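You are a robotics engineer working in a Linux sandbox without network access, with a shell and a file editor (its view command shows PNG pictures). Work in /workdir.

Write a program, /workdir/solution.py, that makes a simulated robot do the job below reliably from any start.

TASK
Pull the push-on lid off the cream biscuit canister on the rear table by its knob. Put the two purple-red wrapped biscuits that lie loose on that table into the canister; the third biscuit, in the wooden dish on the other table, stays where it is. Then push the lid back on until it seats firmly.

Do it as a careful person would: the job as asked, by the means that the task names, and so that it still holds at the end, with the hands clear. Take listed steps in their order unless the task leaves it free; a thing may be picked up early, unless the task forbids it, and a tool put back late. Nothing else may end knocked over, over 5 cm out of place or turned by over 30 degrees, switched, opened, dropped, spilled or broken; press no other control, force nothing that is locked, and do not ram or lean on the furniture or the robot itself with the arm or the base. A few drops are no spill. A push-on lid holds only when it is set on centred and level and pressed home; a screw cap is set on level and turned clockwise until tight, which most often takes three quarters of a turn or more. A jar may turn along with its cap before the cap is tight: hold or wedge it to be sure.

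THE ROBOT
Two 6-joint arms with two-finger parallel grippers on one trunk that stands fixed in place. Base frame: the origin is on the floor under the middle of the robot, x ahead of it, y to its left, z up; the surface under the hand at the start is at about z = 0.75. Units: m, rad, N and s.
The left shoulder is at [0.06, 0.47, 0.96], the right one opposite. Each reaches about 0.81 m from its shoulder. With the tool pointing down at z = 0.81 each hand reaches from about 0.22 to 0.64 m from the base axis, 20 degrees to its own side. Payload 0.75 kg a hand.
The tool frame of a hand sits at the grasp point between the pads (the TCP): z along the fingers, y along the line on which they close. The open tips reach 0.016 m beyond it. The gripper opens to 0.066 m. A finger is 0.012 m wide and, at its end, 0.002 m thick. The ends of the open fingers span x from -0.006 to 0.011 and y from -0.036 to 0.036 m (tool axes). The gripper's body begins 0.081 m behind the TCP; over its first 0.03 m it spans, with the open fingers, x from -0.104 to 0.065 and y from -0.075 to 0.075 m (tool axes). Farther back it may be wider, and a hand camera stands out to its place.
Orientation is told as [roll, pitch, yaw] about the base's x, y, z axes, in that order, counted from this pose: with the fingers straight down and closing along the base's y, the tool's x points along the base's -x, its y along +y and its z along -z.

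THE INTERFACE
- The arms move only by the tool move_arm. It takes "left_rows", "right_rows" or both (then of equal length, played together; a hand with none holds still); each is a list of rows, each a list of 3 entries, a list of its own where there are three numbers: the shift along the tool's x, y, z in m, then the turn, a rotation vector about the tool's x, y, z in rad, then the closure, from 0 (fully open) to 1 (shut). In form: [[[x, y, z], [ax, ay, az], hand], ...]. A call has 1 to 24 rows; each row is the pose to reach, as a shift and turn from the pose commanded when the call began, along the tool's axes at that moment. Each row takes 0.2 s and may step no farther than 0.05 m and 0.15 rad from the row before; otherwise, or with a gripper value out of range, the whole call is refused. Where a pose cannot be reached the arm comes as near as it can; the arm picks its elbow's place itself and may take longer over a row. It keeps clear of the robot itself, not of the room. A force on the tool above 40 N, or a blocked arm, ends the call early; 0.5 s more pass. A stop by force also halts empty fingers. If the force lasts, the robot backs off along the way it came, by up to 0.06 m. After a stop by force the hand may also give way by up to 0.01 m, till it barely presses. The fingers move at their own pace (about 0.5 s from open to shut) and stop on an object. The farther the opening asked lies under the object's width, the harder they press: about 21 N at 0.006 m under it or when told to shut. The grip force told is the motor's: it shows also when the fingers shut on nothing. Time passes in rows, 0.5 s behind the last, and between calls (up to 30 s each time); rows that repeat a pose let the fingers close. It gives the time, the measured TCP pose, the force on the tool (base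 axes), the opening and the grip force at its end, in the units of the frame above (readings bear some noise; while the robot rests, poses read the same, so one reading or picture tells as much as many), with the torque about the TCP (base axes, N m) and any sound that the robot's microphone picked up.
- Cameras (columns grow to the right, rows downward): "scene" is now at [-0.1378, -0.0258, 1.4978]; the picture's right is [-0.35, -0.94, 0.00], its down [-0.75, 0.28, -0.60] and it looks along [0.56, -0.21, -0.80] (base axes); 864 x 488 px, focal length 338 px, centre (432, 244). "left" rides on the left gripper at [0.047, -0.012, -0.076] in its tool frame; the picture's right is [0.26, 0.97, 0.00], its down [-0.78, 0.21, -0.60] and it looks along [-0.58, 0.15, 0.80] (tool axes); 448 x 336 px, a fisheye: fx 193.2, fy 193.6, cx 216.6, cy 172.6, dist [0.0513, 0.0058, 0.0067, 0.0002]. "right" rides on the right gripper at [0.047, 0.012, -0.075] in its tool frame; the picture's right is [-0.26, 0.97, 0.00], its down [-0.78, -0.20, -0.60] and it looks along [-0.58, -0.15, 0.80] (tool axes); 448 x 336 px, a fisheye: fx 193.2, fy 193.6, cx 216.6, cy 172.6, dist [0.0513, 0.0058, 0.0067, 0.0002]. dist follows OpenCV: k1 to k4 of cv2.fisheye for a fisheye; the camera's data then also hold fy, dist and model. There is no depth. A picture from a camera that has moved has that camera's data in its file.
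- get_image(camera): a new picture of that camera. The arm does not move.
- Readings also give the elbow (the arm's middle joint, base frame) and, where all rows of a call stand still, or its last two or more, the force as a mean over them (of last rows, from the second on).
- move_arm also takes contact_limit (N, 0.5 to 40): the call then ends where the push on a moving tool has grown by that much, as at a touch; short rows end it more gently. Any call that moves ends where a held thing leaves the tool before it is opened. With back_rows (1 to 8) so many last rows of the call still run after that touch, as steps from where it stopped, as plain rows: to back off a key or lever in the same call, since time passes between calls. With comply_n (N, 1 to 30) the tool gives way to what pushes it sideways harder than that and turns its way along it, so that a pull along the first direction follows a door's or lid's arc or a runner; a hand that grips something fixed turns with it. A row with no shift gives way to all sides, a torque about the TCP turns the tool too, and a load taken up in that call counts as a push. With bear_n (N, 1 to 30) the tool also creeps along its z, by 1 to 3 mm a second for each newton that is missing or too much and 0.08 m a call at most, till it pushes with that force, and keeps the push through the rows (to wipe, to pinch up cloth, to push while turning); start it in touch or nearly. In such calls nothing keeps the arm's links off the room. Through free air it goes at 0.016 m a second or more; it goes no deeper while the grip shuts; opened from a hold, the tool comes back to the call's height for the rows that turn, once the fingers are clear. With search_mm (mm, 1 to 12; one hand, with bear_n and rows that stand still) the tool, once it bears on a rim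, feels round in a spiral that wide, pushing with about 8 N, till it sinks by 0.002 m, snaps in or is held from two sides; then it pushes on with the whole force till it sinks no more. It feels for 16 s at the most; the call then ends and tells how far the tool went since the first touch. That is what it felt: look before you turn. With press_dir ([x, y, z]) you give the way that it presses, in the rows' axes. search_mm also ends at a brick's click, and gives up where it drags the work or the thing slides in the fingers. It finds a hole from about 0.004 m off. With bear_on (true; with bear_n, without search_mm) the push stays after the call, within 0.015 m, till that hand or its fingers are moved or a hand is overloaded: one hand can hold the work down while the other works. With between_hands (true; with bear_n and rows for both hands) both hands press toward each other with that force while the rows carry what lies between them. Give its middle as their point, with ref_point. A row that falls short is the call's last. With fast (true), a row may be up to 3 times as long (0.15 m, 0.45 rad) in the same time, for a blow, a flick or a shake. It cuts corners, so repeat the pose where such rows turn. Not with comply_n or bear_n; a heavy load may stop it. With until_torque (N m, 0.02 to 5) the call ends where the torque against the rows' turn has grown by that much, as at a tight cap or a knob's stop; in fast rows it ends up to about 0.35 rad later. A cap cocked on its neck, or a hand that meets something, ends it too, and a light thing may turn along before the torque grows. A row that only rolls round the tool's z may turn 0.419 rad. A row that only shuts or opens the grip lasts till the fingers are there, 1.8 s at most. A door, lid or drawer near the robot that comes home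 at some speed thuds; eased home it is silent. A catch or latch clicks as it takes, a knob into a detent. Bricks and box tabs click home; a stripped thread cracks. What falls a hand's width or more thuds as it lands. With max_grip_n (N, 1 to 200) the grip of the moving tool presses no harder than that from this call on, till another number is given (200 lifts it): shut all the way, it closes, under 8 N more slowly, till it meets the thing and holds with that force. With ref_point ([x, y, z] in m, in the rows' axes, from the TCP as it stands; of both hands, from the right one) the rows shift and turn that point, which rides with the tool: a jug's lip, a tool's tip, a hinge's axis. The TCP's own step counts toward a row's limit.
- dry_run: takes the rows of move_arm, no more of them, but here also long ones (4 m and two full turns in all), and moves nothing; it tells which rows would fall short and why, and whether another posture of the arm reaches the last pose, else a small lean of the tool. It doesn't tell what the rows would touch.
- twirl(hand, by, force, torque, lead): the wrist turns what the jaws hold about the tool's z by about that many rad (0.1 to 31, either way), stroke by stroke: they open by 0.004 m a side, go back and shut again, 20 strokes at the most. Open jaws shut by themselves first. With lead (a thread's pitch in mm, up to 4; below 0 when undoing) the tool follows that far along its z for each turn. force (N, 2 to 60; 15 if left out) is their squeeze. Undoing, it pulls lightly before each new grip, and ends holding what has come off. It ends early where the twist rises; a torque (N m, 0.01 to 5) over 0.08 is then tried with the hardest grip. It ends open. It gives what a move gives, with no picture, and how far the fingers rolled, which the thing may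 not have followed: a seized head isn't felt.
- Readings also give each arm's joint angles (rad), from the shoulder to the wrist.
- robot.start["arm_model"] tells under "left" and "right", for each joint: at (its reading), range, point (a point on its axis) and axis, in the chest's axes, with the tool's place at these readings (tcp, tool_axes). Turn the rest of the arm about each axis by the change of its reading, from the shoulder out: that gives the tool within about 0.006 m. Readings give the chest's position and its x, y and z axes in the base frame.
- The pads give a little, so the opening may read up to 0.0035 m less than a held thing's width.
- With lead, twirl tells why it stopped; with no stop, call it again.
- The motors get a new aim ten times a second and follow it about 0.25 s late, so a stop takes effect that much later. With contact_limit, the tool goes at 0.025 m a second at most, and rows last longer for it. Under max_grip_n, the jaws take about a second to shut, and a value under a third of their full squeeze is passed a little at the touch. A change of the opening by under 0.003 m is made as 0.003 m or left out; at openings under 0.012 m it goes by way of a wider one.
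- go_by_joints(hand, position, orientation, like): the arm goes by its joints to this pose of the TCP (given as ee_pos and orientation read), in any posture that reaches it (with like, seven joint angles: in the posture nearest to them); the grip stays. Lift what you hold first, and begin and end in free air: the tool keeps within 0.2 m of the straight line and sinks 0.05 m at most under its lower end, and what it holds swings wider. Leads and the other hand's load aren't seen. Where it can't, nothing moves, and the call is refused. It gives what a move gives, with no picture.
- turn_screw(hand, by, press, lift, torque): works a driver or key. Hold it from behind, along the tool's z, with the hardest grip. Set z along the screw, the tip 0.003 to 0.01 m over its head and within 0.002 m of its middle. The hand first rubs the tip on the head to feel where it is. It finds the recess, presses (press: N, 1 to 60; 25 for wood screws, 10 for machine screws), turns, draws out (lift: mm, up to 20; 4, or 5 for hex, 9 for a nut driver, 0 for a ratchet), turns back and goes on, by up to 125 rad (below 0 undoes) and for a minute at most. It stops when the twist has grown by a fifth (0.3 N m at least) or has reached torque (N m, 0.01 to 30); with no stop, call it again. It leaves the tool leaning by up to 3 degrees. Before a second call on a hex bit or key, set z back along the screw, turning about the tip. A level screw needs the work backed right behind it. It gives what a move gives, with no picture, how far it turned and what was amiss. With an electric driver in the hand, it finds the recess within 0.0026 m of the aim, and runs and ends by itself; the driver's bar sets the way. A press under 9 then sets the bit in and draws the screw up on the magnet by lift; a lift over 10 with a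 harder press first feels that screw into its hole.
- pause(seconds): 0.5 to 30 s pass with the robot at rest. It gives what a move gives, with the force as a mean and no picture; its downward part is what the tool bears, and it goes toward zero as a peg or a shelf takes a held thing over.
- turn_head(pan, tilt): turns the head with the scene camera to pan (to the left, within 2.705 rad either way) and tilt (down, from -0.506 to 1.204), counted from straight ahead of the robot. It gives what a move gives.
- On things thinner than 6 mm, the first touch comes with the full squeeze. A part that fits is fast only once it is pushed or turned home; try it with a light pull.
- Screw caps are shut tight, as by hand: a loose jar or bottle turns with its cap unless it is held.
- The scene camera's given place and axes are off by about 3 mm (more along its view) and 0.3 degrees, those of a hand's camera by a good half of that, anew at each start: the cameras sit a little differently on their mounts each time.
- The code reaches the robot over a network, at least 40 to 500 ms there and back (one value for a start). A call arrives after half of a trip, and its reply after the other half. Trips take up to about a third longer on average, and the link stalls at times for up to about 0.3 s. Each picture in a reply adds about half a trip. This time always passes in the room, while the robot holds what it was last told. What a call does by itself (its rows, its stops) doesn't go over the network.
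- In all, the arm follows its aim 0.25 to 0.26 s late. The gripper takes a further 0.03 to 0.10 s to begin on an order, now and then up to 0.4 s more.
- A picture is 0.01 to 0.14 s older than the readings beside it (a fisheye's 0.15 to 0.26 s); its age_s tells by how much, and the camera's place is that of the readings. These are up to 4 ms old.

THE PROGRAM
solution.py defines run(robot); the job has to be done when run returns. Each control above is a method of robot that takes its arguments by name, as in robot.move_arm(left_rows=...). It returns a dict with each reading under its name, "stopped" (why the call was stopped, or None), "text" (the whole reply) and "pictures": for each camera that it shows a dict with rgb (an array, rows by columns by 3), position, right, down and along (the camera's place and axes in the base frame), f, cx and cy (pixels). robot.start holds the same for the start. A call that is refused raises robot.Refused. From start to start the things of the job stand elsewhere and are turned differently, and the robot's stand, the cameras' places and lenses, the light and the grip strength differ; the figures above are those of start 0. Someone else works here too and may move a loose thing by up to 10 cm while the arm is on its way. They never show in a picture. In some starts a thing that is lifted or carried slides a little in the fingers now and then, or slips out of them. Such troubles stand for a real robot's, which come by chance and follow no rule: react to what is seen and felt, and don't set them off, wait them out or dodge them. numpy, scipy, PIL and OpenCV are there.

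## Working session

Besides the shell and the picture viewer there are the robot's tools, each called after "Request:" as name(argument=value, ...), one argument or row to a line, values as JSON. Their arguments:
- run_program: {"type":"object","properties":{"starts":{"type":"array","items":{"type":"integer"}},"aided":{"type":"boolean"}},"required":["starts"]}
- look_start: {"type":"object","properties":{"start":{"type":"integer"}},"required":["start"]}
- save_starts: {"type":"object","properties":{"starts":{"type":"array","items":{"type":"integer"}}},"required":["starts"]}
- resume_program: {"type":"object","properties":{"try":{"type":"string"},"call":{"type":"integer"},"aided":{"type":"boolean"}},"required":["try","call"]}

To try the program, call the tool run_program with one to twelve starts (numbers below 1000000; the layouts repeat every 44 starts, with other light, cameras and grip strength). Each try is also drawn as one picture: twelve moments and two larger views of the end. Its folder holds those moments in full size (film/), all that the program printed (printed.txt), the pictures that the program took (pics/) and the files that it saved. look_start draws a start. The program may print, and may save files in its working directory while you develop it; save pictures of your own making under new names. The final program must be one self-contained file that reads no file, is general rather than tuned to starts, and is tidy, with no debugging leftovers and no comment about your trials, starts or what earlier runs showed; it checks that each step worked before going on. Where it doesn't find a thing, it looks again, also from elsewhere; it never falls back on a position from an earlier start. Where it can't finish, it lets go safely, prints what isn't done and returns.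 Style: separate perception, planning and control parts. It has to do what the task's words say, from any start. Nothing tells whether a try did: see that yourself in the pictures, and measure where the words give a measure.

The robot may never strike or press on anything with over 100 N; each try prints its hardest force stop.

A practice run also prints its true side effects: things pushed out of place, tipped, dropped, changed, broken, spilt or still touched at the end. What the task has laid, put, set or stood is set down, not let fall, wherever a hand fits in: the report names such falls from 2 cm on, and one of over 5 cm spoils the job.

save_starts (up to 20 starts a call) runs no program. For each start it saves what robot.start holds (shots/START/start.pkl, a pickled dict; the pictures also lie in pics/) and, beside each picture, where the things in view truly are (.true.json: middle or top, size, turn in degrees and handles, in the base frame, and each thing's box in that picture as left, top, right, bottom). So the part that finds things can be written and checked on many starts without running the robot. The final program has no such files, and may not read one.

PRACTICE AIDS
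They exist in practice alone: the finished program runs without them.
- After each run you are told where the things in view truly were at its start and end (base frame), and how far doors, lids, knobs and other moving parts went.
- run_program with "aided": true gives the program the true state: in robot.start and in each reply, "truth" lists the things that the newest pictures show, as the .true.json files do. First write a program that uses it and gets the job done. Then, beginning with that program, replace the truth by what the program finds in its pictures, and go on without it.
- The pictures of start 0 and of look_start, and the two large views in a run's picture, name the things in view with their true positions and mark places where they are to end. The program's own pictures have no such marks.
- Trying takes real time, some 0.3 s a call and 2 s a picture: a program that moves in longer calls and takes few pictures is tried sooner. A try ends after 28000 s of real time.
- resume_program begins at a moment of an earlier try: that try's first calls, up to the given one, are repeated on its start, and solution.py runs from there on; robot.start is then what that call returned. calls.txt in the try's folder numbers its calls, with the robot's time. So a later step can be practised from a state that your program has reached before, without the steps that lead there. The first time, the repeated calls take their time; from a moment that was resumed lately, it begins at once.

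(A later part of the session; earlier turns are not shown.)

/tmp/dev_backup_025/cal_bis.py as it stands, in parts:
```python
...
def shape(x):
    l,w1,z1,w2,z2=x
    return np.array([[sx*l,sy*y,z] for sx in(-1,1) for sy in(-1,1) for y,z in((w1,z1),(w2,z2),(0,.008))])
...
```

View /workdir/runs/050_start536/film.png

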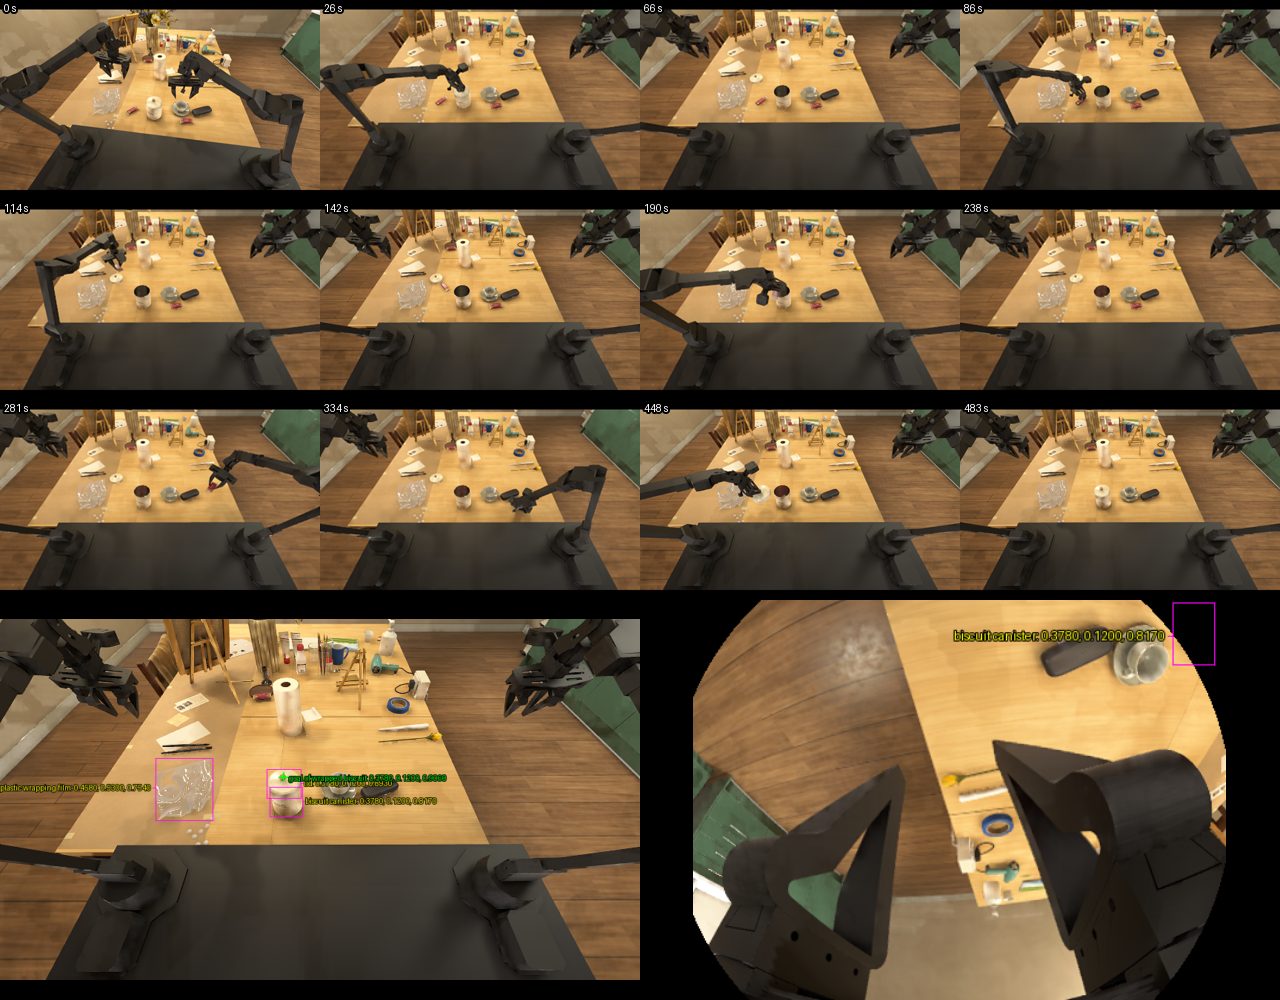

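View /workdir/runs/050_start559/film.png

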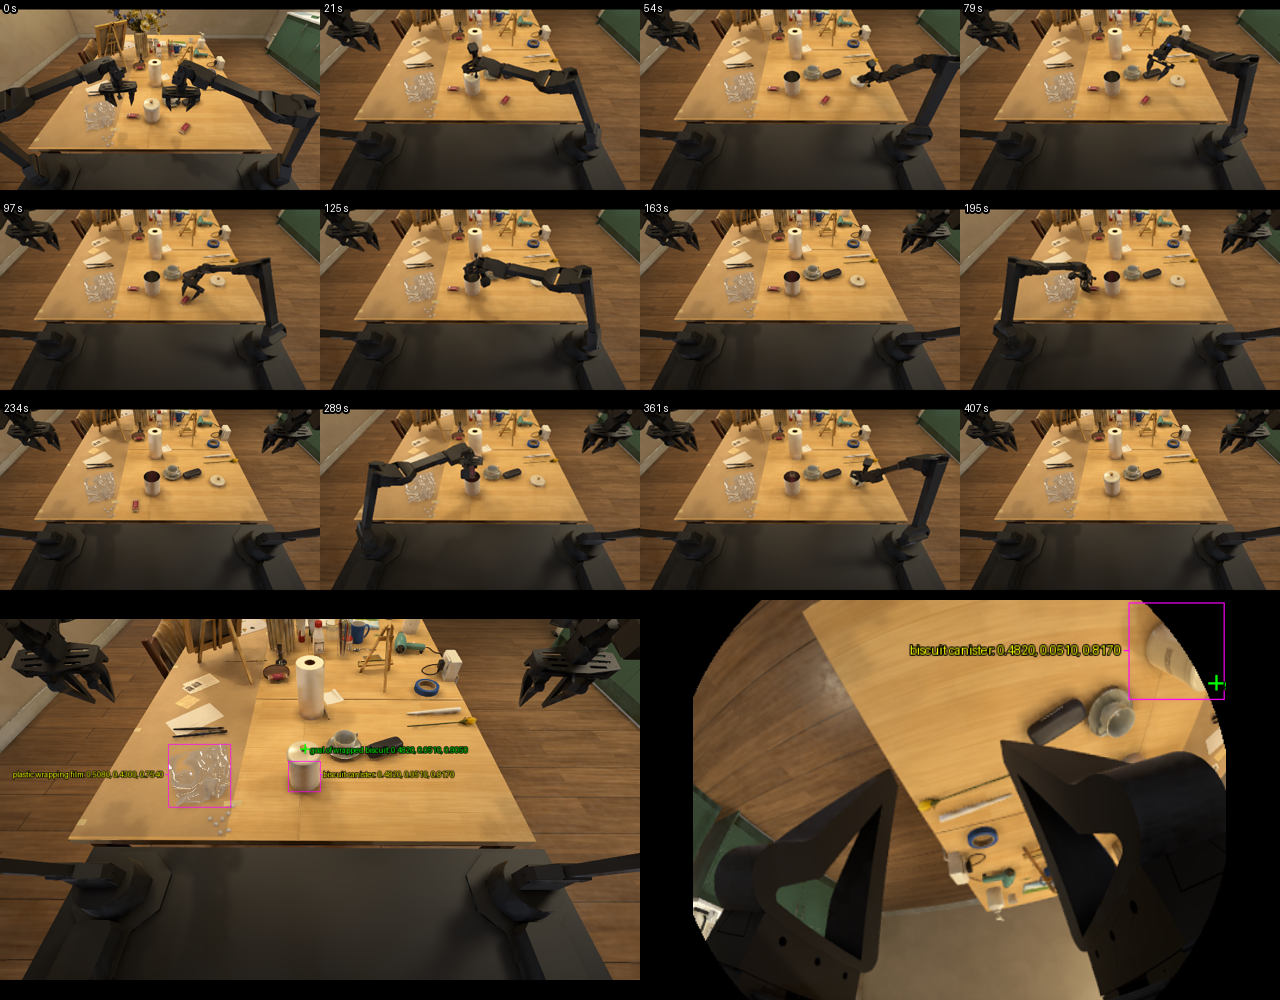

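```bash
cd /workdir; python3 - <<'E'
import cv2,numpy as np
d='runs/050_start556/pics/'
t=[]
for n in ['105_scene','141_scene','144_scene','167_scene','170_scene','222_scene']:
    im=cv2.imread(d+n+'.png')[140:340,260:520]
    im=cv2.resize(im,None,fx=1.7,fy=1.7,interpolation=cv2.INTER_CUBIC)
    cv2.putText(im,n,(4,20),0,0.7,(0,255,0),2); t.append(im)
h,w=t[0].shape[:2]
for n in ['109_left','148_left','174_left']:
    im=cv2.resize(cv2.imread(d+n+'.png'),(w,h))
    cv2.putText(im,n,(4,20),0,0.7,(0,255,0),2); t.append(im)
cv2.imwrite('/tmp/s556.png',np.vstack([np.hstack(t[i:i+3]) for i in range(0,9,3)]))
E
grep -n "check_grip\|\.grip(" solution.py; sed -n 1490,1578p solution.py; sed -n 150,168p runs/050_start556/calls.txt
```

```text
1291:        self.check_grip()
1296:    def check_grip(self):
1470:        arm.check_grip()
1492:        arm.grip(lid.inverse() @ arm.pose, LID)
1500:        arm.check_grip()
1519:        arm.grip(grasp.tool, BISCUIT, EDGEWISE_BISCUIT)
1521:        arm.check_grip()
1526:        arm.check_grip()
1581:        arm.check_grip()
1598:        arm.check_grip()
        arm.settle(target.raised(0.004), speed=0.04)
        arm.move(target, speed=0.02, free=False)
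        arm.grip(lid.inverse() @ arm.pose, LID)
        start = arm.pose
        arm.move(start.raised(0.02), speed=0.015, free=False)
        if self.lid_is_fast:
            arm.lower(start.raised(0.02), 0.03)
            arm.release(LID.opening)
            raise Setback("the lid did not come off")
        arm.move(start.raised(0.04), speed=0.04, free=False)
        arm.check_grip()
        return arm

    def open_canister(self):
        move = plan_opening(self.world)
        if move is None:
            raise Setback("no way was found to take the lid off")
        self.put_down(self.pick_lid(move.fetch), move.leave.tool)

    def pick_biscuit(self, biscuit, grasp):
        arm = self.take(grasp.side)
        arm.set_opening(BISCUIT.opening)
        arm.go_over(biscuit @ grasp.tool)
        self.check_canister()
        self.found_biscuits = []
        find = functools.partial(find_biscuit, yaw=biscuit.yaw)
        target = self.home_in(arm, biscuit, grasp.tool, (0.10, 0.035), find) @ grasp.tool
        arm.set_opening(landing_opening(self.world, biscuit, grasp.tool))
        arm.touch_down(target)
        arm.grip(grasp.tool, BISCUIT, EDGEWISE_BISCUIT)
        arm.move(arm.pose.raised(0.03), speed=0.05, free=False)
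        arm.check_grip()
        return arm

    def check_biscuit(self, arm, over_table):
        """See that the biscuit has not turned in the fingers. A small turn shows only against the table."""
        arm.check_grip()
        view, biscuit = arm.look(with_load=True), arm.pose @ facing(arm.hold, 0.0).inverse()
        drooped = over_table and measure_droop(view, arm.held, biscuit) > MOST_DROOP
        if drooped or shows_underside(view, arm.held, biscuit):
            raise Setback("the biscuit has turned in the fingers")

    def insert(self, arm, grip):
        """Hang the held biscuit into the canister and let it go."""
        drawn_back = self.world.canister @ mouth_lookout(grip)
        arm.go_over(drawn_back)
        arm.move(drawn_back)
        self.check_biscuit(arm, over_table=True)
        mouth = self.sight(arm, self.world.canister, grip, find_mouth)
        arm.move((mouth @ grip).raised(HANGING_HEIGHT))
        mouth = self.sight_rim(arm, mouth, grip, LIKELY) or mouth
        entry = mouth @ mouth_entry(grip, arm.load)
        arm.settle(entry, tolerance=0.004)
        blocked = arm.lower(entry, HANGING_HEIGHT - 0.035, step=0.012)
        self.check_biscuit(arm, over_table=False)
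        if not blocked:
            arm.move((mouth @ grip).raised(0.035), speed=0.05, free=False)
        mouth = self.sight_rim(arm, mouth, grip, FAINT)
        if mouth is None or (blocked and lowest(arm.pose, arm.load) > mouth.p[2] - 0.03):
            raise Setback("the biscuit does not hang in the canister")
        if not blocked:
            arm.lower((mouth @ grip).raised(0.035), 0.035, step=0.009)
        arm.release(RELEASE_OPENING)
        self.stowed += 1
        self.link.call("pause", seconds=0.5)
        arm.move(arm.pose.raised(0.05), speed=0.05, free=False)

    def move_biscuit(self):
        move = BiscuitPlanner(self.world).best_move()
        if move is None:
            raise Setback("no way was found to take a biscuit")
        arm = self.pick_biscuit(move.biscuit, move.fetch)
        if move.insertion:
            self.insert(arm, move.insertion.tool)
        else:
            self.put_down(arm, move.place @ move.fetch.tool)

    def close_canister(self):
        """The lid will hide the mouth, so the empty hand finds it first, in the same posture."""
        move = plan_closing(self.world)
        if move is None:
            raise Setback("no way was found to put the lid on")
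        arm, grip = self.take(move.leave.side), move.leave.tool
        arm.set_opening(FULL_OPENING)
        mouth = self.home_in(arm, self.world.canister, grip, (0.07, 0.012), find_mouth)
        self.pick_lid(move.fetch)
        self.hook_lid(arm, mouth, grip)
        self.press_lid(arm)

150 246.4 s move_arm
151 247.7 s move_arm
152 248.8 s move_arm
153 250.1 s move_arm
154 251.2 s move_arm
155 252.4 s move_arm
156 253.6 s move_arm
157 254.6 s move_arm
158 256.1 s move_arm
159 257.9 s move_arm
160 260.5 s move_arm
161 265.9 s move_arm
162 268.5 s move_arm
163 269.9 s move_arm
164 269.9 s get_image
165 270.2 s get_image
166 272.1 s move_arm
167 272.2 s get_image
168 273.5 s move_arm
```

View /tmp/s556.png

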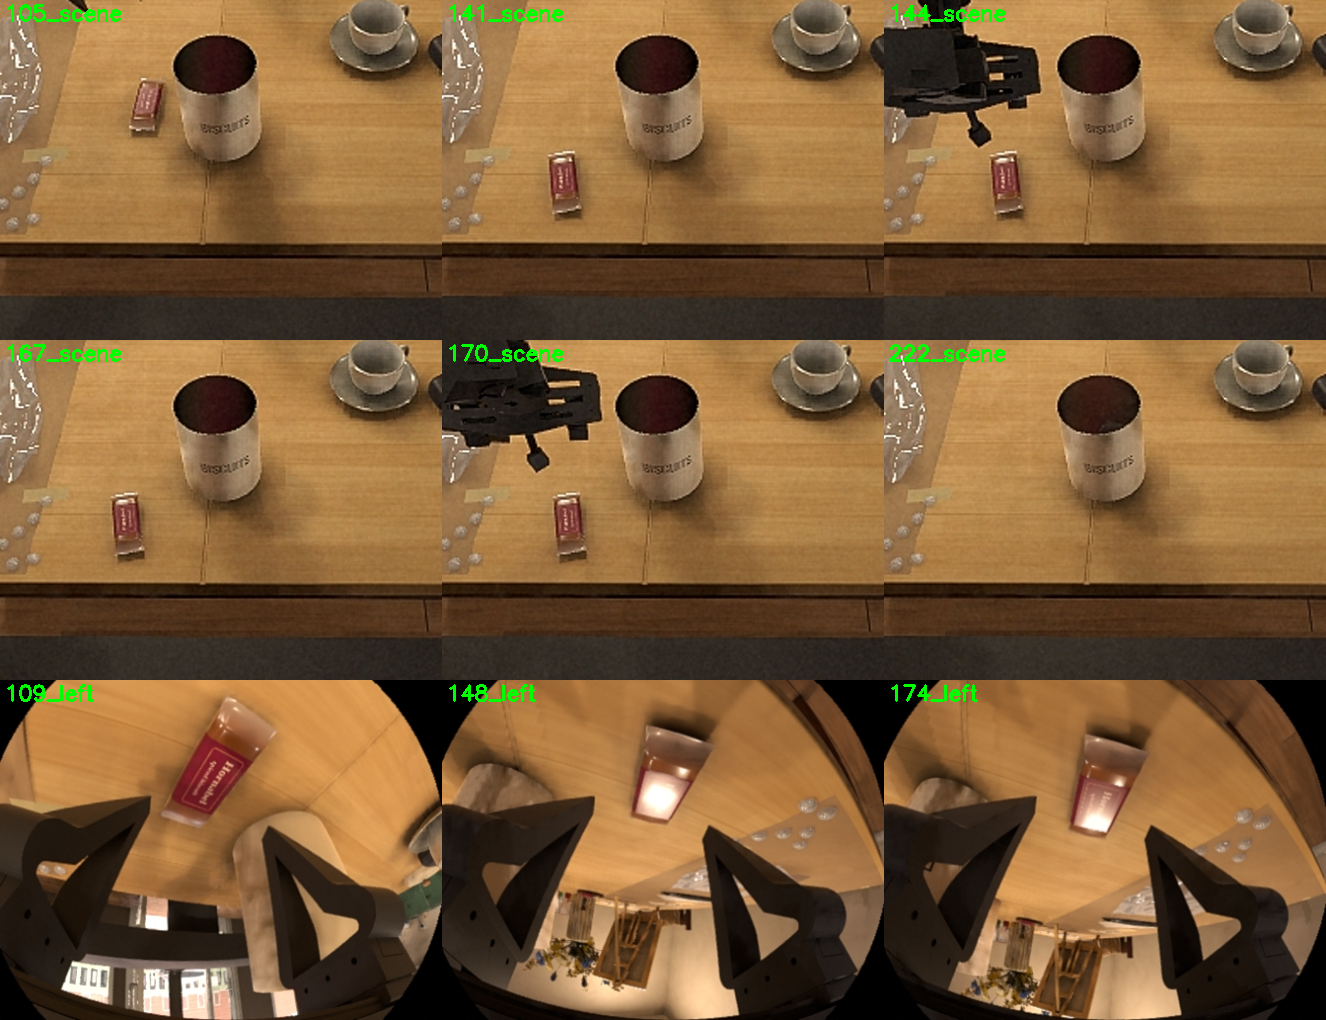

